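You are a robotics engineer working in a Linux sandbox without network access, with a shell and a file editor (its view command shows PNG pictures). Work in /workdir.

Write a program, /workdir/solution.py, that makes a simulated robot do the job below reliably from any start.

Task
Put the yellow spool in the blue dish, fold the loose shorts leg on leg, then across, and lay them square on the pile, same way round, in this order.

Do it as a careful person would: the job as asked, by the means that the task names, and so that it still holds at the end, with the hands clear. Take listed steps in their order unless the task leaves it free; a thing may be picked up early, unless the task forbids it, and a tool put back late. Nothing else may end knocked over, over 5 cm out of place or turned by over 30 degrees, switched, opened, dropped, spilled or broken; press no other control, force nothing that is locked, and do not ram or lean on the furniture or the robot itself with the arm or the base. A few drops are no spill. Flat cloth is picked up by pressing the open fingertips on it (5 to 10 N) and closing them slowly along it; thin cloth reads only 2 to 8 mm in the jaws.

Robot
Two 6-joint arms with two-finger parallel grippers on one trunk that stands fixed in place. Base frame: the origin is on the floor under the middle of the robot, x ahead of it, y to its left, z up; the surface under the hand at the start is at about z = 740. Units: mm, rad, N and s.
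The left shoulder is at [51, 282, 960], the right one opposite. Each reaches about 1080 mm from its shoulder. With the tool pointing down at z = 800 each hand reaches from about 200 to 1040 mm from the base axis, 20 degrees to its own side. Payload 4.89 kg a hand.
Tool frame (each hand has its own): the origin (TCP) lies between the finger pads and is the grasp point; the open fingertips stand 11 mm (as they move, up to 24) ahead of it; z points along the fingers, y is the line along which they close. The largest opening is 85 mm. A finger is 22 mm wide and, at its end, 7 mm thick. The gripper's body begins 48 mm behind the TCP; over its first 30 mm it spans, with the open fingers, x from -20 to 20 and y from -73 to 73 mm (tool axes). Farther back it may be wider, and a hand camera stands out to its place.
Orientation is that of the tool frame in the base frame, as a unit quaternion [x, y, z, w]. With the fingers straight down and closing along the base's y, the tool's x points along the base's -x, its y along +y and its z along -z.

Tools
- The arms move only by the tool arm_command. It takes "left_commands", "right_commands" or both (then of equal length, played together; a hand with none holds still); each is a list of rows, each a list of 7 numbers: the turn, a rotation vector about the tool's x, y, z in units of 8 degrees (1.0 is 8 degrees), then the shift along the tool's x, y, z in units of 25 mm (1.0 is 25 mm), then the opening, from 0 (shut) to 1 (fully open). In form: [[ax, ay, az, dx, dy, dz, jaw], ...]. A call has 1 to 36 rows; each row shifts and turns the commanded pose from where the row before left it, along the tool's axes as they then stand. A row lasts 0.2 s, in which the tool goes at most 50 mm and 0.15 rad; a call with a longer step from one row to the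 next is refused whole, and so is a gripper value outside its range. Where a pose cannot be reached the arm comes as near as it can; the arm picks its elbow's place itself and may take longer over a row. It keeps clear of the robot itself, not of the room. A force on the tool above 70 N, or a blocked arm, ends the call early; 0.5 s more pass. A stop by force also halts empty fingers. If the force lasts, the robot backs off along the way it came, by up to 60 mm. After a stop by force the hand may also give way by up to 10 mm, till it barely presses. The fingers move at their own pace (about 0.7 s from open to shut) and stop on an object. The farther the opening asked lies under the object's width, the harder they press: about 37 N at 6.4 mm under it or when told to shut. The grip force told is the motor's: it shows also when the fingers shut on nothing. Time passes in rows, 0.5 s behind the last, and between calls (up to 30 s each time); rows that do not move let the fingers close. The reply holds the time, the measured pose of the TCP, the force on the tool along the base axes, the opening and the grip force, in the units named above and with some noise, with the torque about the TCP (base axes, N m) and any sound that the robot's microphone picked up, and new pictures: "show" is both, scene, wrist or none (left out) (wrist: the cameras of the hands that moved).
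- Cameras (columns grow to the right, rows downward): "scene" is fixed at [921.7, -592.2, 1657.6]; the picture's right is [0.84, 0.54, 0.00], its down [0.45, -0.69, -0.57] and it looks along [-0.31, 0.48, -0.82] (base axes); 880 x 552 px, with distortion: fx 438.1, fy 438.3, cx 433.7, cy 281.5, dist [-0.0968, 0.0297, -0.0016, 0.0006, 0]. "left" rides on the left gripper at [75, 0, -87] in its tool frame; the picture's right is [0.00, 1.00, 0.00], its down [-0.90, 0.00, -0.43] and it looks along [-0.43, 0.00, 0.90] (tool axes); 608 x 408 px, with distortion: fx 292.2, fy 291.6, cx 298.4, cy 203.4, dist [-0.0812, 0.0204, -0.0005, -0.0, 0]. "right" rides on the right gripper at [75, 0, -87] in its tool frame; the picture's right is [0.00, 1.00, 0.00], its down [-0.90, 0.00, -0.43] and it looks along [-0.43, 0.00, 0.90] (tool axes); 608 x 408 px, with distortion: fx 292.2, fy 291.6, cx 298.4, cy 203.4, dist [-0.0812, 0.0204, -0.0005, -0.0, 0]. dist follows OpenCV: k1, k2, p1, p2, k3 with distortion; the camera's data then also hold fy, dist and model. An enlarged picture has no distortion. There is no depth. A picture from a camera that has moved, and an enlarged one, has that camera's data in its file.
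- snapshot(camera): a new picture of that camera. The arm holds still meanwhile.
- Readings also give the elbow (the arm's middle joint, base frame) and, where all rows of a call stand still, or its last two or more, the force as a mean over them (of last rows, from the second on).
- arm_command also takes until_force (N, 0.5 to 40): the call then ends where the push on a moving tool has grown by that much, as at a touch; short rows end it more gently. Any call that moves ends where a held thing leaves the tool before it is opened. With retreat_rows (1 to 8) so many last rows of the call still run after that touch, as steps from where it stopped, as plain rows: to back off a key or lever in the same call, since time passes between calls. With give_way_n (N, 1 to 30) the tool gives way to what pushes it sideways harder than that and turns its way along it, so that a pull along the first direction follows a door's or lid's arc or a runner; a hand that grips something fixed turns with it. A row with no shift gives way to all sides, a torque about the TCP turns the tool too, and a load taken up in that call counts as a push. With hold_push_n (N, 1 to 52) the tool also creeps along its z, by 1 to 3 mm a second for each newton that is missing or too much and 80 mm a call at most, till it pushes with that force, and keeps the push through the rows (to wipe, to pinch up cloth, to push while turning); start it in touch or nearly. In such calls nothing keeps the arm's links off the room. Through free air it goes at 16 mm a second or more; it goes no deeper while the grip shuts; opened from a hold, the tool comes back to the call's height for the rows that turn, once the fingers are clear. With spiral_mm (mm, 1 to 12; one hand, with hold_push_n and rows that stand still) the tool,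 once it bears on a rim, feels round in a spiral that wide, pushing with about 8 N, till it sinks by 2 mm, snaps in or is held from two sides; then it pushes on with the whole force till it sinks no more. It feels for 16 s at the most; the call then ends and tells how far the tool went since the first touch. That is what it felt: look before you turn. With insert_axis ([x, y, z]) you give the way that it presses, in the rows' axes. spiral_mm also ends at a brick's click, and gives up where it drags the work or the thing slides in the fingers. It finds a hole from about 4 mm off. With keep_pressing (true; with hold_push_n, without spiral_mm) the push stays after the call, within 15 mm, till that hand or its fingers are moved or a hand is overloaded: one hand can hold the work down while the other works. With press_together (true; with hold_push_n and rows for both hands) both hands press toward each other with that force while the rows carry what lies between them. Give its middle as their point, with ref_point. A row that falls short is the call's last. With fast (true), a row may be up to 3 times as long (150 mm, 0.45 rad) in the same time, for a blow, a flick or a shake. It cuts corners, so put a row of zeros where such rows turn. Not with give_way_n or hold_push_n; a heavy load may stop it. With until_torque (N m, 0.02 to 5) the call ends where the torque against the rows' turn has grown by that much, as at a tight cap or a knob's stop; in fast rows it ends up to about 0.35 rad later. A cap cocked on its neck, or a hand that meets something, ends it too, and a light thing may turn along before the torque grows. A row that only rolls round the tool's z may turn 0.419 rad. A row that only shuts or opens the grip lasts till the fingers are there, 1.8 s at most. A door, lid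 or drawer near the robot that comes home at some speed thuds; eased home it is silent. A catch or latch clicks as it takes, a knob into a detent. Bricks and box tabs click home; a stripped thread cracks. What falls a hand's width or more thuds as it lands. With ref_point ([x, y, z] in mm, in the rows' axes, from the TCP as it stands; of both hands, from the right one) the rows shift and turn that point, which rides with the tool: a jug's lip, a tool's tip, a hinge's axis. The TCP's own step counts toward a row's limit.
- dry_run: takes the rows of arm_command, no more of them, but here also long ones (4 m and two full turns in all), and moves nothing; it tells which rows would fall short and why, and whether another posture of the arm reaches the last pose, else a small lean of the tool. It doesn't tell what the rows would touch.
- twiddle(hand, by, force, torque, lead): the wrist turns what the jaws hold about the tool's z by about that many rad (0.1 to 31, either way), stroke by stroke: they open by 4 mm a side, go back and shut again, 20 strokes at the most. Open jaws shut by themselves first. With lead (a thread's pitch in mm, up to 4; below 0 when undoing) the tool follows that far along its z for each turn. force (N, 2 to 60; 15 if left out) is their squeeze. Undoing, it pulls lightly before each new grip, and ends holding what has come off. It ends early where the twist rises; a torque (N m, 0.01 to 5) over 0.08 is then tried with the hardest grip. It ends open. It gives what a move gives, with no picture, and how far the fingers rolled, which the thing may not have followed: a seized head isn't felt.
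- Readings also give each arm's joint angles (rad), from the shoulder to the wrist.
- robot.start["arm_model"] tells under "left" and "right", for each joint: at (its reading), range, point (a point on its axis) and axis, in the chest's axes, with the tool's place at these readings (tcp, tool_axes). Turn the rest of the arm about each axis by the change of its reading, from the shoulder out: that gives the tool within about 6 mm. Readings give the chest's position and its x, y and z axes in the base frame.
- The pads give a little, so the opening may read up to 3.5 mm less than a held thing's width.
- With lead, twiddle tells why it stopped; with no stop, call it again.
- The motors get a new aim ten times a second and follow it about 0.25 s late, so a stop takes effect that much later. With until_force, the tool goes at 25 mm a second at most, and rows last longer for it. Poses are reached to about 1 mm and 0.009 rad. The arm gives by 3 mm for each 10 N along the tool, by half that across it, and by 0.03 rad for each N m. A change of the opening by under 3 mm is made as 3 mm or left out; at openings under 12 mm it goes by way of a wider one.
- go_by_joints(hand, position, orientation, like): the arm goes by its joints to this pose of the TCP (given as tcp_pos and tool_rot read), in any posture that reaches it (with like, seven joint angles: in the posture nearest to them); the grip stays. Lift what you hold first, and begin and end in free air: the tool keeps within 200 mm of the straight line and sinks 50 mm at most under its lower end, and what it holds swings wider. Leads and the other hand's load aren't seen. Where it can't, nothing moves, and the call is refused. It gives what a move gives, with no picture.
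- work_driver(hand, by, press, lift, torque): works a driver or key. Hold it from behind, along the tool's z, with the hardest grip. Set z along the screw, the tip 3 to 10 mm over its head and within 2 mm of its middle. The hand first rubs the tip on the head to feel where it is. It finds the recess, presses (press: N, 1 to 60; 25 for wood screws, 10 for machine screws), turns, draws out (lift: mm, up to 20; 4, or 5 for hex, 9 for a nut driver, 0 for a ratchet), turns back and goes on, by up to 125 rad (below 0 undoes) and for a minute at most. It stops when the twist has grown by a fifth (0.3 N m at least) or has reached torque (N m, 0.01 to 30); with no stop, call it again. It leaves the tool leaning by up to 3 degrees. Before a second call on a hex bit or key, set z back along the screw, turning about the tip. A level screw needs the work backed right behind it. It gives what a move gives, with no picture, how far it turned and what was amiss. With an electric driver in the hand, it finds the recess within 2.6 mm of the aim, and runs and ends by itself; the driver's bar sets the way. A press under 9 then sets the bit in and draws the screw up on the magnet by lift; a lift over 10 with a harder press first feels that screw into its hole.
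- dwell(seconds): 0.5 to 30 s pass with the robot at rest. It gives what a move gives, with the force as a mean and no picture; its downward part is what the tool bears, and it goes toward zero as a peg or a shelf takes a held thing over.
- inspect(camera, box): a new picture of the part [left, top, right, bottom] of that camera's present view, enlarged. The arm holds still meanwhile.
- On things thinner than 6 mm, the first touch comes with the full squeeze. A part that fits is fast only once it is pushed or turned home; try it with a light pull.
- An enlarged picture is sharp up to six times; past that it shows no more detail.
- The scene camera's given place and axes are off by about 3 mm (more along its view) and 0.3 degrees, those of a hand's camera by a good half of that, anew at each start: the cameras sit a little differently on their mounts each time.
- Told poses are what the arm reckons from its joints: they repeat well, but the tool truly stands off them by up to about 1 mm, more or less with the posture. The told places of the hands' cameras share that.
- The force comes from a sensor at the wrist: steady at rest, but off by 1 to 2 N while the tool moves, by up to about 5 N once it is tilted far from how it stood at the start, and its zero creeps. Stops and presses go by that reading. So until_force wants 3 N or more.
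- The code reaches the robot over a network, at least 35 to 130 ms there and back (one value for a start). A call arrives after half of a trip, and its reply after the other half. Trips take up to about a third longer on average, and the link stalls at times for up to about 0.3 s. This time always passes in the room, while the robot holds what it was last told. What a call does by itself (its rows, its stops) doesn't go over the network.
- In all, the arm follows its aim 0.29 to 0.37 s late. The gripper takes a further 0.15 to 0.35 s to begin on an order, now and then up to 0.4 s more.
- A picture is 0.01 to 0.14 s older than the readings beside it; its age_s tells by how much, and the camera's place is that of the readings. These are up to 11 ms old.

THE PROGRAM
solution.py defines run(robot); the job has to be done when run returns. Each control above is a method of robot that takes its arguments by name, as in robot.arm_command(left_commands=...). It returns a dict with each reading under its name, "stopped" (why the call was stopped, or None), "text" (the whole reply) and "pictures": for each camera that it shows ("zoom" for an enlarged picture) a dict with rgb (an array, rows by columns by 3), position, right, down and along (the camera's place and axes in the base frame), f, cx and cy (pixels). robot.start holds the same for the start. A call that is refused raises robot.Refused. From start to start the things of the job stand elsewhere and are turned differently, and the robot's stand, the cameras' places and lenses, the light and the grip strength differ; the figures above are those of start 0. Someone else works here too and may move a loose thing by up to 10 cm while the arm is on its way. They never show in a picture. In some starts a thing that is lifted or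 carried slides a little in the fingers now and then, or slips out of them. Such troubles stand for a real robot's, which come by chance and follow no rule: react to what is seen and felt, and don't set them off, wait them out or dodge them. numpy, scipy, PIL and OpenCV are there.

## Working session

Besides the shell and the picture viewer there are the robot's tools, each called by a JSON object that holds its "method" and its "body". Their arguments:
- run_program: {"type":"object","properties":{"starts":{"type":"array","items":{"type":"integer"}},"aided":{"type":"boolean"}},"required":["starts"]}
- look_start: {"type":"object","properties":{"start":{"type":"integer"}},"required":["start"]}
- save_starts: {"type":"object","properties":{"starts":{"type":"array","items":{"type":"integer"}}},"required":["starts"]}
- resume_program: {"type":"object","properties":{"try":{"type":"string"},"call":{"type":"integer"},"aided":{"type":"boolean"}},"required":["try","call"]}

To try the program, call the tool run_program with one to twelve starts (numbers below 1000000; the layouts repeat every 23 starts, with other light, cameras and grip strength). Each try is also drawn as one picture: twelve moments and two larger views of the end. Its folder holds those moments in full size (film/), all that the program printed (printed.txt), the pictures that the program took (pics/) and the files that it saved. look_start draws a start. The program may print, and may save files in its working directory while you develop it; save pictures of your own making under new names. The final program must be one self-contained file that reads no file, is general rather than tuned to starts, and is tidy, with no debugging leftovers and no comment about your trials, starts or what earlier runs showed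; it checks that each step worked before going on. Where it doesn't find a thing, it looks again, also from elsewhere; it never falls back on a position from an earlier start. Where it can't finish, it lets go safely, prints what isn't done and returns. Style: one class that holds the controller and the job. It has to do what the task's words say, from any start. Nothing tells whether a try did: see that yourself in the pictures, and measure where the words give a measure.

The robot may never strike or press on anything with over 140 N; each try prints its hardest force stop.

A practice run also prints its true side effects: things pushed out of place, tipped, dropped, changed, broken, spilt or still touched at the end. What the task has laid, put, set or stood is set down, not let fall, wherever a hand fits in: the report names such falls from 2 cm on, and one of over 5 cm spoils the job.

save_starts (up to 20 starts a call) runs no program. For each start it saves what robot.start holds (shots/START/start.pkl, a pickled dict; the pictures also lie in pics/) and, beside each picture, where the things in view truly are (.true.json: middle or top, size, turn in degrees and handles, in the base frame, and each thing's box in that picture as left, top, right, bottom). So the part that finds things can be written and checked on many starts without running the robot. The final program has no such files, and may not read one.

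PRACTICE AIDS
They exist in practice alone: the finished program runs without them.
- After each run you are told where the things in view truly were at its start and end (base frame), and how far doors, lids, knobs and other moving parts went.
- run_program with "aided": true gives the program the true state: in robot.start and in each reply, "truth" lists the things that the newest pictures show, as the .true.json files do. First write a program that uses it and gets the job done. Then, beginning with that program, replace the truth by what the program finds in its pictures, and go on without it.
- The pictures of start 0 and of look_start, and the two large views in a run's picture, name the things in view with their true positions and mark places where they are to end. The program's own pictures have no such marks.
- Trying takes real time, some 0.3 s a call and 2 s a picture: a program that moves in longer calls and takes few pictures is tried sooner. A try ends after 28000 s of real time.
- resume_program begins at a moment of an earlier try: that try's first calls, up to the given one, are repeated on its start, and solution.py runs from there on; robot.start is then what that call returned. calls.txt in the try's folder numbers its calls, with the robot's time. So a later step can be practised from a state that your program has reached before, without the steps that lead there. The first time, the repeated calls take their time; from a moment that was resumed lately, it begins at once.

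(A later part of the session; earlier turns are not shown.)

```bash
cd /workdir && ls && sed -n 1,420p job.py
```

```text
__pycache__
core.py
crop.py
dev.py
job.py
lib.py
off.py
peeks.py
pics
queue.txt
res.sh
runs
sheet.py
shots
solution.py
start0
t1.py
t2.py
t3.py
v
zoom.py
"""Puts the spool in the dish, spreads the loose shorts, folds them twice and lays them on the pile."""
import itertools
import math

import cv2
import numpy as np
from scipy import ndimage
from scipy.spatial.transform import Rotation

HANDS = ("left", "right")
OTHER = {"left": "right", "right": "left"}
SIDE = {"left": 1.0, "right": -1.0}
UP = np.array([0.0, 0.0, 1.0])

# The robot, in mm.
TOOL_DOWN = np.diag([-1.0, 1.0, -1.0])
FULL_GAP = 85.0
TIP_OPEN, TIP_SHUT = 11.0, 24.0
CAMERA_AT = np.array([75.0, 0.0, -87.0])
LINK_RADII = np.repeat([62.0, 62, 48, 46, 46, 44, 28, 25, 26], 7)
FINGER_LINK = np.repeat(np.arange(9), 7) == 7
ARM_ROOM = 32.0
STEP, BRISK = 48.0, 80.0

# The things, in mm.
TABLE_TOP = 740.0
SPOOL_WIDTH = 35.0
PILE_HEIGHT = 32.0
# Outlines of the shorts with the waist's middle at the origin and the legs along x: one outer seam,
# the spread pair, the pair folded leg on leg. Last the folded pair, from the corner where both folds meet.
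OUTER_SEAM = np.array([(0, 178), (48, 182), (100, 205), (160, 232), (220, 248), (280, 256), (295, 268), (380, 274), (462, 276)], float)
HALVED = np.vstack([(0, 0), (278, 0), (300, 17), (462, 47), OUTER_SEAM[::-1]])
SPREAD = np.vstack([HALVED[:1:-1] * (1, -1), HALVED[1:]])
FOLDED = np.array([(0, 0), (0, -255), (30, -268), (200, -276), (200, -187), (214, -182), (262, -178), (262, 0)], float)
LENGTH, WAIST, CROSS_FOLD = 462.0, 356.0, 262.0
SEAM = float(np.linalg.norm(OUTER_SEAM[-1] - OUTER_SEAM[0]))

# The top view in which the table is charted.
CELL = 2.0
MAP_X, MAP_Y = (100.0, 1260.0), (-1360.0, 900.0)
GRID = np.dstack(np.meshgrid(np.arange(*MAP_X, CELL), np.arange(*MAP_Y, CELL), indexing="ij"))


def unit(v):
    v = np.asarray(v, float)
    return v / max(np.linalg.norm(v), 1e-9)


def dist(a, b):
    return float(np.linalg.norm(np.asarray(a, float) - np.asarray(b, float)))


def heading(v):
    return math.degrees(math.atan2(v[1], v[0]))


def direction(angle):
    return np.array([math.cos(math.radians(angle)), math.sin(math.radians(angle))])


def left_of(v):
    return np.array([-v[1], v[0]])


def wrap(angle, period=360.0):
    return (angle + period / 2) % period - period / 2


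def turn(axis, angle):
    return Rotation.from_rotvec(unit(axis) * math.radians(angle)).as_matrix()


def at(xy, z):
    return np.array([xy[0], xy[1], z], float)


def placed(points, origin, angle):
    """Points of a flat shape, turned by the angle and moved to the origin."""
    along = direction(angle)
    return np.asarray(origin) + np.asarray(points, float) @ np.array([along, left_of(along)])


def tool(yaw, lean=0.0, toward=0.0):
    """Fingers down and camera looking along yaw, with the fingertips leaning toward a heading."""
    return turn(at(direction(toward - 90), 0), lean) @ turn(UP, yaw) @ TOOL_DOWN


def yaw_of(rot):
    return heading(rot[:, 1]) - 90


def cell(p):
    return (np.asarray(p, float)[..., :2] - (MAP_X[0], MAP_Y[0])) / CELL


def world(c):
    return np.asarray(c, float) * CELL + (MAP_X[0], MAP_Y[0])


def sample(layer, points):
    """The values of a top view layer at these places."""
    index = np.clip(np.round(cell(points)).astype(int), 0, np.array(layer.shape[:2]) - 1)
    return layer[index[..., 0], index[..., 1]]


def morph(mask, operation, radius):
    size = 2 * int(round(radius / CELL)) + 1
    return cv2.morphologyEx(mask.astype(np.uint8), operation, cv2.getStructuringElement(cv2.MORPH_ELLIPSE, (size, size))) > 0


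def blur(layer, mm):
    return cv2.GaussianBlur(layer.astype(np.float32), (0, 0), mm / CELL)


def filled(polygon):
    mask = np.zeros(GRID.shape[:2], np.uint8)
    cv2.fillPoly(mask, [np.int32(np.round(cell(polygon)[:, ::-1] * 16))], 1, shift=4)
    return mask > 0


def distance_to(mask):
    return cv2.distanceTransform((~mask).astype(np.uint8), cv2.DIST_L2, 5) * CELL


def blobs(mask, least):
    """The connected parts of at least this area, largest first."""
    labels, _ = ndimage.label(mask)
    areas = np.bincount(labels.ravel())[1:] * CELL ** 2
    return [labels == i + 1 for i in np.argsort(-areas) if areas[i] >= least]


def resampled(polygon, step):
    """Evenly spaced points round a closed polygon."""
    closed = np.vstack([polygon, polygon[:1]])
    run = np.r_[0, np.cumsum(np.linalg.norm(np.diff(closed, axis=0), axis=1))]
    marks = np.arange(0, run[-1], step)
    return np.c_[np.interp(marks, run, closed[:, 0]), np.interp(marks, run, closed[:, 1])]


def covering(shape):
    """Points on a shape's rim and within it."""
    rim = resampled(shape, 50)
    return np.vstack([rim, (rim[::2] + rim.mean(0)) / 2, (3 * rim + rim.mean(0)) / 4])


def outline(mask):
    """The rim of a blob, anticlockwise, a point every 4 mm."""
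    contour = max(cv2.findContours(mask.astype(np.uint8), cv2.RETR_EXTERNAL, cv2.CHAIN_APPROX_NONE)[0], key=len)
    rim = ndimage.gaussian_filter1d(world(contour[:, 0, ::-1]), 1.5, axis=0, mode="wrap")
    ahead = np.roll(rim, -1, axis=0)
    return resampled(rim if np.sum(rim[:, 0] * ahead[:, 1] - rim[:, 1] * ahead[:, 0]) > 0 else rim[::-1], 4.0)


def tangents(rim, reach=3):
    step = np.roll(rim, -reach, axis=0) - np.roll(rim, reach, axis=0)
    return step / np.maximum(np.linalg.norm(step, axis=1, keepdims=True), 1e-9)


def corners_of(rim, least=38.0):
    """The rim's outward corners, as (index, degrees of turn, direction into the blob)."""
    before, after = rim - np.roll(rim, 8, axis=0), np.roll(rim, -8, axis=0) - rim
    bend = wrap(np.degrees(np.arctan2(after[:, 1], after[:, 0]) - np.arctan2(before[:, 1], before[:, 0])))
    peaks = np.where((bend == ndimage.maximum_filter1d(bend, 13, mode="wrap")) & (bend > least))[0]
    return [(i, bend[i], unit(unit(after[i]) - unit(before[i]))) for i in peaks]


def project(pic, points):
    offset = np.asarray(points, np.float32) - np.float32(pic["position"])
    depth = offset @ np.float32(pic["along"])
    x, y = (np.clip(offset @ np.float32(pic[axis]) / np.maximum(depth, 1.0), -2.2, 2.2) for axis in ("right", "down"))
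    k1, k2, p1, p2, k3 = (float(k) for k in pic.get("dist", np.zeros(5)))
    r2 = x * x + y * y
    radial = 1 + r2 * (k1 + r2 * (k2 + r2 * k3))
    u = pic["f"] * (x * radial + 2 * p1 * x * y + p2 * (r2 + 2 * x * x)) + pic["cx"]
    v = pic.get("fy", pic["f"]) * (y * radial + p1 * (r2 + 2 * y * y) + 2 * p2 * x * y) + pic["cy"]
    return u, v, depth


def back_project(pic, pixels, z):
    """Where the rays through these pixels meet the height z."""
    lens = np.array([[pic["f"], 0, pic["cx"]], [0, pic.get("fy", pic["f"]), pic["cy"]], [0, 0, 1]])
    flat = cv2.undistortPoints(np.asarray(pixels, float).reshape(-1, 1, 2), lens, np.asarray(pic.get("dist", np.zeros(5)), float))[:, 0]
    rays = flat[:, :1] * pic["right"] + flat[:, 1:] * pic["down"] + pic["along"]
    return pic["position"] + rays * ((z - pic["position"][2]) / rays[:, 2:])


class Job:
    """The controller and the job. A step that goes wrong raises RuntimeError, and the job looks again."""

    def __init__(self, robot):
        self.robot = robot
        self.state = dict(robot.start)
        self.arms = {h: self.measure_arm(self.model()[h]) for h in HANDS}
        self.aim = {h: self.measured(h) for h in HANDS}
        self.jaw = {h: 0.0 if self.state[h + "_gripper_force"] > 10 else min(1.0, self.gap(h) / FULL_GAP) for h in HANDS}
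        self.table = None
        self.wall = math.inf
        self.target = None
        self.dish = None
        self.pile = None
        self.room = None
        self.shorts_at = None

    def model(self):  #DEV
        return self.robot.start["arm_model"]  #DEV

    # ---------------------------------------------------------------- the arms' geometry

    def measure_arm(self, model):
        arm = {name: np.array(value, float) for name, value in model.items()}
        point, axis = arm["point"], arm["axis"]
        arm["chest"] = np.array(self.state["chest position"], float)
        arm["base"] = point[0] + arm["chest"]
        arm["offset"] = float((point[5] - point[0]) @ axis[1])
        arm["upper"] = np.linalg.norm(np.cross(point[3] - point[1], axis[1]))
        arm["fore"] = np.linalg.norm(np.cross(point[4] - point[3], axis[1]))
        arm["wrist"] = np.linalg.norm(np.cross(point[6] - point[5], axis[6]))
        arm["hand"] = abs(float((arm["tcp"] - point[5]) @ axis[6]))
        return arm

    def joints(self, h):
        """The places of an arm's joints at its present angles."""
        arm = self.arms[h]
        rot, shift, places = np.eye(3), arm["chest"], []
        for point, axis, angle in zip(arm["point"], arm["axis"], np.array(self.state[h + "_joint angles"]) - arm["at"]):
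            places.append(rot @ point + shift)
            step = Rotation.from_rotvec(axis * angle).as_matrix()
            rot, shift = rot @ step, shift + rot @ (point - step @ point)
        return places

    def posture(self, h, pos, rot, limit=0.985):
        """Balls that fill the arm's links at this pose, or None where it is out of reach or meets the table or the wall."""
        arm, z = self.arms[h], rot[:, 2]
        wrist = pos - arm["hand"] * z - arm["base"]
        radius = math.hypot(wrist[0], wrist[1])
        if radius < abs(arm["offset"]) + 45:
            return None
        out = at(direction(heading(wrist) - math.degrees(math.asin(arm["offset"] / radius))), 0)
        link = unit((z @ out) * UP - z[2] * out)
        cuff = wrist - arm["wrist"] * link
        span = math.hypot(cuff @ out, cuff[2])
        if not 0.16 < span / (arm["upper"] + arm["fore"]) < limit or rot[:, 0] @ link > 0.95:
            return None
        rise = math.atan2(cuff[2], cuff @ out) + math.acos((span ** 2 + arm["upper"] ** 2 - arm["fore"] ** 2) / (2 * span * arm["upper"]))
        elbow = arm["upper"] * (math.cos(rise) * out + math.sin(rise) * UP)
        inward, tip, across = at(left_of(out), 0) * arm["offset"], pos - arm["base"], 40 * rot[:, 1]
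        ends = np.array([(inward, elbow + inward), (elbow + inward, elbow), (elbow, cuff - inward), (cuff - 1.4 * inward, cuff),
                         (cuff - 55 * link, wrist), (wrist - 55 * z, tip - 90 * z), (tip - 50 * z - across, tip - 50 * z + across),
                         (tip - 50 * z, tip), (tip - 90 * z, tip + rot @ CAMERA_AT)])
        balls = arm["base"] + (ends[:, :1] + (ends[:, 1:] - ends[:, :1]) * np.linspace(0, 1, 7)[:, None]).reshape(-1, 3)
        free = ((balls[:, 2] - LINK_RADII > TABLE_TOP - 3) | FINGER_LINK) & (balls[:, 0] + LINK_RADII < self.wall)
        return balls if free.all() else None

    @staticmethod
    def apart(balls, others, room=ARM_ROOM):
        return (np.linalg.norm(balls[:, None] - others, axis=2) - LINK_RADII[:, None] - LINK_RADII).min() > room

    def outward(self, h, p):
        return heading(np.asarray(p)[:2] - self.arms[h]["base"][:2])

    def reach_for(self, h, p, yaw=None, jaw=None):
        """The most upright pose at p with about this yaw, or None."""
        out = self.outward(h, p)
        yaw = out if yaw is None else out + np.clip(wrap(yaw - out), -110, 110)
        for lean in range(0, 85, 4):
            rot = tool(yaw, lean, out)
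            if self.posture(h, p, rot, 0.972) is not None:
                return p, rot, jaw
        return None

    # ---------------------------------------------------------------- moving

    def measured(self, h):
        return np.array(self.state[h + "_tcp_pos"], float), Rotation.from_quat(self.state[h + "_tool_rot"]).as_matrix()

    def pos(self, h):
        return self.aim[h][0].copy()

    def gap(self, h):
        return self.state[h + "_finger_gap"]

    def tracks(self, legs, start=None):
        """Rows of (position, rotation, jaw) for both hands. A leg maps hands to such a triple, in which None keeps
        a part as it is; its "step" is the most mm in a row, and its "rows" the least number of rows."""
        now = {h: (*(start or self.aim)[h][:2], self.jaw[h]) for h in HANDS}
        tracks = {h: [] for h in HANDS}
        for leg in legs:
            goal = {h: tuple(old if new is None else new for old, new in zip(now[h], (*leg.get(h, ()), None, None, None))) for h in HANDS}
            spin = {h: Rotation.from_matrix(now[h][1].T @ goal[h][1]).as_rotvec() for h in HANDS}
            step = leg.get("step", STEP)
            needs = [(dist(goal[h][0], now[h][0]) / step, np.linalg.norm(spin[h]) / (0.145 * max(1, step / STEP))) for h in HANDS]
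            count = max(leg.get("rows", 1), math.ceil(np.max(needs)))
            shares = np.arange(1, count + 1) / count
            for h in HANDS:
                (p, rot, jaw), (q, _, new_jaw) = now[h], goal[h]
                turns = Rotation.from_rotvec(np.outer(shares, spin[h])).as_matrix()
                tracks[h] += [(p + t * (q - p), rot @ step, jaw + t * (new_jaw - jaw)) for t, step in zip(shares, turns)]
            now = goal
        return tracks

    def feasible(self, legs, start=None):
        """Whether the arms reach all along these legs and keep apart."""
        if any(pose is None for leg in legs for pose in leg.values()):
            return False
        tracks = self.tracks(legs, start)
        for row in list(zip(*tracks.values()))[::-1]:
            balls = [self.posture(h, p, rot, 0.994) for h, (p, rot, _) in zip(HANDS, row)]
            if balls[0] is None or balls[1] is None or not self.apart(*balls):
                return False
        return True

    def move(self, *legs, **options):
        """Plays the legs. Returns whether a touch that was asked for ended them."""
        if any(pose is None for leg in legs for pose in leg.values()):
            raise RuntimeError("a place is out of reach")
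        tracks = {h: track for h, track in self.tracks(legs).items() if any(h in leg for leg in legs)}
        if any(leg.get("step", STEP) > STEP for leg in legs):
            options["fast"] = True
        for first in range(0, max(map(len, tracks.values())), 36):
            commands = {}
            for h, track in tracks.items():
                (p, rot), rows = self.aim[h], []
                for q, new_rot, jaw in track[first:first + 36]:
                    spin = np.degrees(Rotation.from_matrix(rot.T @ new_rot).as_rotvec()) / 8
                    rows.append([float(v) for v in (*spin, *rot.T @ (q - p) / 25, np.clip(jaw, 0, 1))])
                    p, rot, self.jaw[h] = q, new_rot, jaw
                commands[h + "_commands"], self.aim[h] = rows, (p, rot)
            self.state.update(self.robot.arm_command(**commands, **options))
            stopped = self.state["stopped"]
            miss = max(dist(self.measured(h)[0], self.pos(h)) for h in tracks)
            self.log_move(commands, options, miss)  #DEV
            if stopped or miss > 12 or "hold_push_n" in options or "out of reach" in self.state["text"]:
                self.aim.update({h: self.measured(h) for h in tracks})
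            if stopped and "until_force" in options:
                return True
            if stopped or (miss > 30 and "hold_push_n" not in options):
                raise RuntimeError(stopped or "a hand fell short")
        return False

    def rest_pose(self, h):
        return np.array([430.0, SIDE[h] * 520, TABLE_TOP + 400]), tool(0)

    def travel(self, goals):
        """Takes empty hands through free air to these poses, one by way of its rest pose where the arms would meet."""
        rests = {h: self.rest_pose(h) for h in goals}
        ways = [[goals]]
        for h in goals:
            others = {o: pose for o, pose in goals.items() if o != h}
            ways += [[{h: goals[h]}, goals], [{h: rests[h], **others}, goals], [{h: rests[h]}, {h: rests[h], **others}, goals]]
        ways += [[rests, goals]] + [[rests, {h: goals[h]}, goals] for h in goals]
        self.move(*next((legs for legs in ways if self.feasible(legs)), [rests, goals]))

    def raised(self, hands, by):
        return {h: (self.pos(h) + by * UP,) for h in hands}

    # ---------------------------------------------------------------- seeing

    def picture(self, h):
        reply = self.robot.snapshot(camera=h)
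        self.truth = reply.get("truth")  #DEV
        pic = dict(reply["pictures"][h])
        pic["clear"] = self.clear_pixels(h, pic)
        rgb = cv2.GaussianBlur(pic["rgb"].astype(np.float32), (0, 0), 0.7)
        some = rgb[::3, ::3][pic["clear"][::3, ::3]]
        warmth = some[:, 0] - some[:, 2]
        wood = np.median(some[warmth > 0.75 * np.percentile(warmth, 90)], axis=0)
        pic["tint"], pic["warmth"] = rgb / wood, (rgb[..., 0] - rgb[..., 2]) / (wood[0] - wood[2])
        return pic

    def clear_pixels(self, camera, pic):
        """The pixels that the robot itself does not fill."""
        hidden = np.zeros(pic["rgb"].shape[:2], np.uint8)
        for h in HANDS:
            joints, (tcp, rot) = self.joints(h), self.measured(h)
            y, z, half = rot[:, 1], rot[:, 2], self.gap(h) / 2
            links = [(joints[0], joints[3], 85), (joints[3], joints[4], 70)]
            if h == camera:
                tip = TIP_SHUT + 3 if half < 38 else TIP_OPEN + 4
                finger = list(itertools.product((-14, 14), (half - 3, half + 13), (tip, -25)))
                knuckle = [(x, *yz) for x in (-18, 18) for yz in ((half + 4, -15), (half + 28, -15), (80, -48), (half / 2 + 8, -60), (80, -60))]
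                for part, side in itertools.product((finger, knuckle), (-1, 1)):
                    u, v, _ = project(pic, tcp + np.array(part) * (1, side, 1) @ rot.T)
                    cv2.fillConvexPoly(hidden, cv2.convexHull(np.int32(np.c_[u, v])), 1)
            else:
                links += [(joints[4], joints[5], 70), (joints[5], joints[6] - 100 * z, 70), (joints[6] - 110 * z, tcp - 80 * z, 60),
                          (tcp - 70 * z - 45 * y, tcp - 70 * z + 45 * y, 35), (tcp - 90 * z, tcp + rot @ CAMERA_AT, 35)]
                links += [(tcp - 60 * z + side * 45 * y, tcp + 10 * z + side * (half + 6) * y, 20) for side in (-1, 1)]
            for start, end, radius in links:
                for u, v, depth in zip(*project(pic, np.linspace(start, end, 14))):
                    slant = 1 + ((u - pic["cx"]) ** 2 + (v - pic["cy"]) ** 2) / pic["f"] ** 2 / 2
                    if depth > 40 and slant < 3:
                        cv2.circle(hidden, (int(u), int(v)), int(radius * slant * pic["f"] / depth), 1, -1)
        hidden[:2], hidden[int(len(hidden) * 0.96):], hidden[:, :2], hidden[:, -2:] = 1, 1, 1, 1
        return hidden == 0

    def chart(self, pics, height=4.0):
        """The top view at this height over the table: tint and warmth, both 1 on bare wood, and what was seen."""
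        points = np.dstack([GRID, np.full(GRID.shape[:2], TABLE_TOP + height)])
        tint, warmth = np.ones(GRID.shape[:2] + (3,), np.float32), np.ones(GRID.shape[:2], np.float32)
        best = np.full(GRID.shape[:2], np.inf, np.float32)
        for pic in pics:
            u, v, depth = (a.astype(np.float32) for a in project(pic, points))
            cost = np.hypot(1.5 * np.linalg.norm(GRID - pic["position"][:2], axis=2), pic["position"][2] - TABLE_TOP)
            use = (cv2.remap(pic["clear"].astype(np.uint8), u, v, cv2.INTER_NEAREST) > 0) & (depth > 30) & (cost < best)
            tint[use], warmth[use] = (cv2.remap(pic[layer], u, v, cv2.INTER_LINEAR)[use] for layer in ("tint", "warmth"))
            best[use] = cost[use]
        return {"tint": tint, "warmth": warmth, "seen": np.isfinite(best)}

    def view_pose(self, h, target, height, back=0.0):
        """An open-handed pose whose camera has the target in the middle of what the fingers leave free."""
        target = np.asarray(target, float)
        for back in np.arange(back, 600, 20.0):
            eye = at(target - back * direction(self.outward(h, target)), TABLE_TOP + height)
            ray = unit(at(target, TABLE_TOP) - eye)
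            side = unit(np.array([0.0, 1.0, 0.0]) - ray * ray[1])
            rot = np.column_stack([np.cross(side, ray), side, ray]) @ turn([0, 1, 0], 10)
            if self.posture(h, eye - rot @ CAMERA_AT, rot, 0.975) is not None:
                return eye - rot @ CAMERA_AT, rot, 1.0
        return (*self.rest_pose(h), 1.0)
```

```bash
cd /workdir && sed -n 420,760p job.py
```

```text
    def look_from(self, targets, height):
        self.travel({h: self.view_pose(h, target, height) for h, target in targets.items()})
        return [self.picture(h) for h in targets]

    def on_table(self, points, margin=0.0):
        return np.all((points > self.table[0] + margin) & (points < self.table[1] - margin), axis=-1)

    def cloth_in(self, view):
        tint = view["tint"]
        grey = view["seen"] & (view["warmth"] < 0.42) & (tint.mean(2) < 0.85) & self.on_table(GRID, 6)
        blue = morph((tint[..., 2] > 2.6 * tint[..., 0]) & (tint[..., 2] > 0.4), cv2.MORPH_OPEN, 4)
        grey &= ~morph(blue, cv2.MORPH_DILATE, 14)
        return morph(morph(grey, cv2.MORPH_OPEN, 2), cv2.MORPH_CLOSE, 3)

    def colour_blob(self, pic, colour):
        """The pixels of the largest yellow or blue thing on the table, or None."""
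        red, green, blue = np.moveaxis(pic["tint"], 2, 0)
        hit = (blue < 0.55 * red) & (green > 0.7 * red) & (red > 0.35) if colour == "yellow" else (blue > 2.6 * red) & (blue > 0.35)
        hit = cv2.morphologyEx((hit & pic["clear"]).astype(np.uint8), cv2.MORPH_OPEN, np.ones((3, 3), np.uint8))
        count, labels, stats, middles = cv2.connectedComponentsWithStats(hit)
        best, most = None, 250.0 if colour == "yellow" else 2000.0
        for i in range(1, count):
            p = back_project(pic, middles[i], TABLE_TOP + 18)[0]
            area = stats[i, cv2.CC_STAT_AREA] * ((p - pic["position"]) @ pic["along"] / pic["f"]) ** 2
            if area > most and self.on_table(p[:2]):
                best, most = labels == i, area
        return best

    def spot_spool(self, pic):
        """The spool's middle and the heading of its axis, or None."""
        thread = self.colour_blob(pic, "yellow")
        if thread is None:
            return None
        white = (pic["tint"][..., 2] > 1.17 * pic["tint"][..., 0]) & (pic["tint"][..., 0] > 0.7) & pic["clear"]
        body, whole = (back_project(pic, np.argwhere(part)[:, ::-1], TABLE_TOP + SPOOL_WIDTH / 2)[:, :2] for part in (thread, thread | white))
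        whole = whole[np.linalg.norm(whole - body.mean(0), axis=1) < 40]
        return body.mean(0), heading(np.linalg.eigh(np.cov(whole.T))[1][:, 1])

    def spot_dish(self, pic):
        """The dish's middle and the heading of its long side, or None unless all of it shows."""
        blue = self.colour_blob(pic, "blue")
        if blue is None or not pic["clear"][cv2.dilate(blue.astype(np.uint8), np.ones((5, 5), np.uint8)) > 0].all():
            return None
        middle, size, angle = cv2.minAreaRect(back_project(pic, np.argwhere(blue)[:, ::-1], TABLE_TOP + 16)[:, :2].astype(np.float32))
        return np.array(middle), angle + (90 if size[1] > size[0] else 0)

    def survey(self):
        """Finds the table, the loose shorts and the pile."""
        pics = []
        for x, height in ((520, 700), (700, 640), (420, 640)):
            pics += self.look_from({"left": (x, 330), "right": (x, -480)}, height)
            view = self.chart(pics)
            wood = blobs(morph(view["seen"] & (view["warmth"] > 0.6), cv2.MORPH_OPEN, 10), 0)[0]
            rows, columns = (np.where(sums > 0.3 * sums.max())[0] for sums in (wood.sum(1), wood.sum(0)))
            self.table = world([(rows[0], columns[0]), (rows[-1], columns[-1])])
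            garments = blobs(self.cloth_in(view), 15000)[:2]
            edge_seen = all(sample(view["seen"], np.array([x, 0.0])) for x in (self.table[0, 0] - 12, self.table[1, 0] + 12))
            self.show("survey", view, self.cloth_in(view)); self.note(self.table.tolist(), edge_seen)  #DEV
            if len(garments) == 2 and edge_seen:
                break
        if len(garments) < 2:
            raise RuntimeError("the shorts or the pile are not in sight")
        self.wall = self.table[1, 0] - 15
        loose, self.pile = sorted(garments, key=lambda m: m.sum() / np.prod(cv2.minAreaRect(np.float32(np.argwhere(m)))[1]) + m.sum() * CELL ** 2 / 1e5)
        self.shorts_at = GRID[loose].mean(0)
        return pics

    def search(self, spot, pics, name):
        """What spot finds in these pictures, or else from other places over the table."""
        near, far = self.table[:, 0]
        for x, y in [(None, None), (near + 250, 150), (far - 250, 150), (near + 250, 500), (far - 250, 500)]:
            if x is not None:
                pics = self.look_from({"left": (x, max(y, 250)), "right": (x, -y - 100)}, 550)
            found = [(dist(thing[0], pic["position"][:2]), thing) for pic in pics for thing in [spot(pic)] if thing]
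            if found:
                return min(found, key=lambda f: f[0])[1]
        raise RuntimeError(f"the {name} is not in sight")

    # ---------------------------------------------------------------- the spool

    def grip_rotation(self, h, p, closing):
        """The most upright rotation at p whose fingers close along this heading."""
        out = self.outward(h, p)
        pose = self.reach_for(h, p, out + wrap(closing - 90 - out, 180))
        if pose is None:
            raise RuntimeError("a place is out of reach")
        return pose[1]

    def close_look(self, h, spot, place, name, height=280):
        pics = self.look_from({h: place}, height)
        return self.search(spot, pics, name)

    def put_spool_in_dish(self, pics):
        spool = self.search(self.spot_spool, pics, "spool")
        self.dish = self.search(self.spot_dish, pics, "dish")
        for attempt in range(7):
            h = min(HANDS, key=lambda h: max(dist(p, self.arms[h]["base"][:2]) for p in (spool[0], self.dish[0])))
            self.travel({OTHER[h]: self.rest_pose(OTHER[h])})
            self.dish = self.close_look(h, self.spot_dish, self.dish[0], "dish", 320)
            spool = self.close_look(h, self.spot_spool, spool[0], "spool")
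            self.note("spool", spool, "dish", self.dish)  #DEV
            if self.in_dish(spool[0]):
                return
            try:
                self.carry_spool(h, spool)
                spool = self.dish
            except RuntimeError as error:
                self.note("spool error", error)  #DEV
                self.move({h: (None, None, 0.7)}, self.raised([h], 90))
        raise RuntimeError("the spool is not in the dish")

    def in_dish(self, p):
        return np.all(np.abs(placed(p - self.dish[0], (0, 0), -self.dish[1])) < (42, 34))

    def carry_spool(self, h, spool):
        grip_z, carry_z = TABLE_TOP + 26, TABLE_TOP + 68
        rot = self.grip_rotation(h, at(spool[0], grip_z), spool[1] + 90)
        self.travel({h: (at(spool[0], grip_z + 90), rot, 0.85)})
        seen = self.spot_spool(self.picture(h))
        if seen is None or dist(seen[0], spool[0]) > 12:
            raise RuntimeError("the spool has moved")
        self.move({h: (at(spool[0], grip_z),), "step": 25}, {h: ()}, {h: (None, None, 0.0)})
        self.move({h: (at(spool[0], carry_z),), "step": 20})
        self.expect_spool(h)
        for _ in range(3):
            rot = self.grip_rotation(h, at(self.dish[0], grip_z), self.dish[1])
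            self.move({h: (at(self.dish[0], carry_z), rot), "step": 35})
            if self.over_dish(h):
                break
            self.move({h: (at(self.dish[0], carry_z + 150),), "step": 30})
            self.dish = self.spot_dish(self.picture(h)) or self.dish
        self.expect_spool(h)
        self.move({h: (at(self.dish[0], grip_z + 5),), "step": 15}, {"rows": 2})
        self.move({h: (None, None, 0.58)}, {h: (at(self.dish[0], grip_z + 95),), "step": 25})

    def over_dish(self, h):
        """Whether the hand's camera shows blue where the dish is expected."""
        view = self.chart([self.picture(h)], 10)
        inside = filled(placed([(-45, -35), (45, -35), (45, 35), (-45, 35)], *self.dish))
        around = morph(inside, cv2.MORPH_DILATE, 60) & ~morph(inside, cv2.MORPH_DILATE, 30)
        blue = view["tint"][..., 2] > 2.0 * view["tint"][..., 0]
        wood = view["warmth"] > 0.5
        self.note("over dish", (inside & view["seen"]).sum(), (inside & view["seen"] & blue).sum(), (around & view["seen"] & blue).sum())  #DEV
        return (inside & view["seen"] & blue).sum() > 300 > (around & view["seen"] & blue).sum()

    def expect_spool(self, h):
        if not SPOOL_WIDTH - 12 < self.gap(h) < SPOOL_WIDTH + 22:
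            raise RuntimeError("the spool is not in the hand")

    # ---------------------------------------------------------------- seeing the shorts

    def mark_obstacles(self):
        self.room = distance_to(self.pile | filled(placed([(-58, -48), (58, -48), (58, 48), (-58, 48)], *self.dish)))

    def loose_cloth(self, view):
        parts = blobs(self.cloth_in(view) & (self.room > 22), 3000)
        return ndimage.binary_fill_holes(parts[0]) if parts else None

    def look_at_shorts(self, height=660, apart=190):
        """The top view and the shorts' silhouette in it, from as many places as it takes to see all round them."""
        pics, middle, cloth = [], self.shorts_at, None
        for shift in (0, 1, 2):
            x = np.clip(middle[0], self.table[0, 0] + 250, self.table[1, 0] - 250)
            ahead = (40, -170, 170)[shift]
            pics += self.look_from({"left": (x + ahead, max(middle[1] + apart, 130)), "right": (x - ahead, min(middle[1] - apart, 0))}, height)
            view = self.chart(pics)
            cloth = self.loose_cloth(view)
            if cloth is not None and view["seen"][morph(cloth, cv2.MORPH_DILATE, 10) & self.on_table(GRID)].all():
                break
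        if cloth is None:
            raise RuntimeError("the shorts are not in sight")
        self.shorts_at = GRID[cloth].mean(0)
        self.keep("look", pics); self.show("look", view, cloth)  #DEV
        return view, cloth

    @staticmethod
    def stripes(view, cloth):
        """The stripes' heading, doubled, as complex numbers of size up to one."""
        light = np.log(view["tint"].mean(2) + 0.02)
        dx, dy = np.gradient(blur(light, 1.5) - blur(light, 5))
        inner = morph(cloth, cv2.MORPH_ERODE, 9)
        cosine, sine, energy = (blur(part * inner, 9) for part in (dy * dy - dx * dx, -2 * dx * dy, dx * dx + dy * dy))
        return (cosine + 1j * sine) / (energy + 1e-7)

    def edges(self, view, cloth):
        """Stretches of the rim between two corners that look like an outer seam or the waist, best first."""
        rim = outline(cloth)
        along = tangents(rim)
        inward = along @ [[0, 1], [-1, 0]]
        grain = sample(self.stripes(view, cloth), rim + 22 * inward) / (along @ [1, 1j]) ** 2
        found = []
        for (first, bend, _), (last, other_bend, _) in itertools.permutations(corners_of(rim), 2):
            stretch = np.arange(first, last + (len(rim) if last < first else 0) + 1) % len(rim)
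            chord, match = dist(rim[first], rim[last]), grain[stretch[5:-5]].mean() if len(stretch) > 50 else 0
            detour = 4.0 * (len(stretch) - 1) / chord - 1
            for kind, length, agreement in (("seam", SEAM, match.real), ("waist", WAIST, -match.real)):
                score = agreement - 2 * detour - (abs(chord - length) / 90) ** 2 + min(bend, other_bend, 80) / 200
                if score > 0.55 and agreement > 0.4:
                    found.append({"kind": kind, "score": score, "ends": rim[[first, last]], "hem_first": match.imag < 0,
                                  "info": (round(chord), round(detour, 2), round(abs(match), 2), round(math.degrees(np.angle(match)) / 2), round(bend), round(other_bend))})
        return sorted(found, key=lambda edge: -edge["score"])

    def fit(self, shape, cloth, angles=range(0, 360, 30)):
        """Where this outline lies best on the silhouette: origin, angle, and how far the two rims are apart at most."""
        rim, model = outline(cloth), resampled(np.asarray(shape, float), 4.0)
        centre = GRID[filled(placed(shape, (400, 0), 0))].mean(0) - (400, 0)
        best = None
        for angle in angles:
            origin = GRID[cloth].mean(0) - placed(centre, (0, 0), angle)
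            for _ in range(20):
                points = placed(model, origin, angle)
                gaps = np.linalg.norm(points[:, None] - rim[::2], axis=2)
                nearest, weight = rim[::2][gaps.argmin(1)], 1 / (1 + (gaps.min(1) / 12) ** 2)
                here, there = (np.average(p, axis=0, weights=weight) for p in (model, nearest))
                angle = math.degrees(np.angle(np.sum(weight * ((nearest - there) @ [1, 1j]) * ((model - here) @ [1, -1j]))))
                origin = there - placed(here, (0, 0), angle)
            if best is None or weight.mean() > best[0]:
                best = weight.mean(), origin, angle, max(gaps.min(0).max(), gaps.min(1).max())
        return best[1:]

    # ---------------------------------------------------------------- handling cloth

    def grips(self, h, xy, closing, strict=None, rest=0.0, onward=(0, 0)):
        """Poses that put level fingertips on the cloth at xy, as (cost, pose, balls), cheapest first.
        They close along the given heading, or along any other at a cost of strict for each 30 degrees."""
        found = []
        for twist, lean in itertools.product(range(0, 360, 30 if strict else 180), (0, 13, -13, 26, -26, 38, -38, -48)):
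            yaw = closing - 90 + twist
            rot = tool(yaw, lean, yaw)
            p = at(xy, TABLE_TOP + rest + 6 + 11 * abs(math.sin(math.radians(lean)))) - 20 * rot[:, 2]
            balls = [self.posture(h, p + shift, rot, 0.982) for shift in (0, at(onward, 70))]
            if balls[0] is not None and balls[1] is not None:
                cost = (strict or 0) * abs(wrap(twist, 180)) / 30 + abs(lean) / 16 + abs(wrap(yaw - self.outward(h, xy))) / 100
                found.append((cost, (p, rot), balls))
        return sorted(found, key=lambda grip: grip[0])

    def grip_pairs(self, spots, closing, strict=None):
        """Pairs of grips, one for each hand, that keep the arms apart, as (cost, poses), cheapest first."""
        return self.pairs(*(self.grips(h, spots[h], closing, strict)[:30] for h in HANDS))

    def pairs(self, *choices):
        for left, right in sorted(itertools.product(*choices), key=lambda pair: pair[0][0] + pair[1][0]):
            if all(self.apart(*balls, ARM_ROOM + 4) for balls in zip(left[2], right[2])):
                yield left[0] + right[0], {"left": left[1], "right": right[1]}

    def pinch(self, poses, opening=46.0, push=7.0):
        """Presses the open fingertips on the cloth, shuts them and lifts a little. Two hands give each other slack."""
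        opening = dict(zip(poses, np.broadcast_to(opening, len(poses))))
        self.travel({h: (p + 70 * UP, rot, opening[h] / FULL_GAP) for h, (p, rot) in poses.items()})
        self.move({"step": 25, **{h: (p,) for h, (p, _) in poses.items()}})
        slack = {h: 0.0 for h in poses}
        if len(poses) == 2:
            line = unit(self.pos("left") - self.pos("right"))
            slack = {h: -SIDE[h] * line * 0.35 * opening[h] * abs(line @ poses[h][1][:, 1]) for h in poses}
        self.move({"rows": 2}, {"rows": 6, **{h: (self.pos(h) + slack[h] + 0.2 * poses[h][1][:, 0], None, 0.0) for h in poses}}, hold_push_n=push)
        self.move({"step": 15, **self.raised(poses, 30)})
        self.expect_cloth(poses)

    def holds(self, h):
        return self.jaw[h] == 0 and self.gap(h) > 1.0

    def expect_cloth(self, hands):
        if not all(self.holds(h) for h in hands):
            raise RuntimeError("the shorts are not in the hand")

    def release(self, hands, opening=40.0):
        """Opens the hands and draws them back along the fingers."""
        self.move({h: (None, None, opening / FULL_GAP) for h in hands},
                  {"step": 20, **{h: (self.pos(h) - 40 * self.aim[h][1][:, 2],) for h in hands}}, self.raised_from(hands, 40, 45))

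    def raised_from(self, hands, back, by):
        return {h: (self.pos(h) - back * self.aim[h][1][:, 2] + by * UP,) for h in hands}

    def clutter(self, points, room=45.0):
        """How badly cloth at these points would hang off the table or crowd the dish and the pile."""
        off = np.maximum(np.maximum(self.table[0] + 20 - points, points - self.table[1] + 25), 0).max(-1)
        crowd = np.maximum(room - sample(self.room, points), 0)
        return (off ** 2 + 4 * crowd ** 2).mean(-1) / 10

    def spots(self, step=30):
        (near, _), (far, left) = self.table
        return np.array(list(itertools.product(np.arange(near, far - 50, step), np.arange(-450, left + 250, step))))

    def reach(self, h, points):
        return np.linalg.norm(points - self.arms[h]["base"][:2], axis=-1)

    def trail(self, h, top, low, run, tail):
        """Lets the shorts hang from one hand and drags their lowest corner out on the table, toward the other hand.
        The hand sinks from top to low over the run, which leaves the corner about tail behind it."""
        other, plans = OTHER[h], []
        band = np.array(list(itertools.product(np.linspace(-tail - 90, -0.3 * low, 7), (-130, 0, 130))))
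        for angle in SIDE[h] * np.arange(45, 136, 15):
            way, ends = direction(angle), self.spots()
            cost = self.clutter(ends[:, None] + placed(band, (0, 0), angle)) + abs(abs(angle) - 90) / 15
            cost += (np.maximum(self.reach(other, ends - tail * way) - 720, 0) / 80) ** 2
            cost += (np.maximum(self.reach(h, ends - run * way) - 780, 0) / 80) ** 2
            cost += (np.maximum(420 - (ends - np.array([[0], [run]])[:, None] * way)[..., 0].min(0), 0) / 50) ** 2
            plans += [(cost[i], ends[i], way) for i in np.argsort(cost)[:12]]
        for _, end, way in sorted(plans, key=lambda plan: plan[0]):
            lift = self.pos(h)[:2] + 0.3 * (end - run * way - self.pos(h)[:2])
            legs = [{h: self.reach_for(h, at(lift, TABLE_TOP + 300)), other: self.rest_pose(other), "step": BRISK},
                    {h: self.reach_for(h, at(end - run * way, TABLE_TOP + top)), "step": BRISK}, {"rows": 2},
                    {h: self.reach_for(h, at(end - run / 2 * way, TABLE_TOP + (top + low) / 2)), "step": 42},
                    {h: self.reach_for(h, at(end, TABLE_TOP + low)), other: self.view_pose(other, end - (tail + 20) * way, 480, 60), "step": 42}]
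            if self.feasible(legs):
                self.note("trail", h, end, heading(way), _)  #DEV
                self.move(*legs)
                self.expect_cloth([h])
                return way
        raise RuntimeError("no room to hang the shorts")

    def take_tail(self, h, way):
        """Pinches the corner that trails farthest behind the other hand."""
        pics = [self.picture(h)]
        view = self.chart(pics, 8)
        cloth = self.loose_cloth(view)
        self.keep("tail", pics)  #DEV
        if cloth is None:
            raise RuntimeError("no corner of the shorts is in sight")
        rim = outline(cloth)
        tips = [(rim[i] @ way - 0.5 * min(bend, 100), rim[i], inward) for i, bend, inward in corners_of(rim, 25)
                if sample(view["seen"], rim[i] - 15 * inward)]
        self.show("tail", view, cloth, [min(tips, key=lambda tip: tip[0])[1]] if tips else [])  #DEV
        self.pinch_corner(h, [tip[1:] for tip in sorted(tips, key=lambda tip: tip[0])[:2]])

    def pinch_corner(self, h, corners):
        """Pinches the first of these corners, each a tip and the direction into the cloth, that the hand can get at."""
        for tip, inward in corners:
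            for _, (p, rot), _ in self.grips(h, tip + 22 * inward, heading(inward) + 90, 0.6)[:12]:
                if self.feasible([{h: (p,)}], {**self.aim, h: (p + 70 * UP, rot)}):
                    return self.pinch({h: (p, rot)})
        raise RuntimeError("no corner of the shorts is within reach")

    def lay_plans(self, span, run, footprint, bias, angles=range(-30, 31, 5)):
        """Places for laying what hangs from both hands, best first, as (the hands' last middle, the garment's heading).
        The hands come over the run, which is below zero toward the robot; the footprint is given from their middle."""
        plans, ends = [], self.spots(25)
        for angle in angles:
            ahead = direction(angle)
            cost = self.clutter(ends[:, None] + placed(footprint, (0, 0), angle)) + bias(ends, angle)
```

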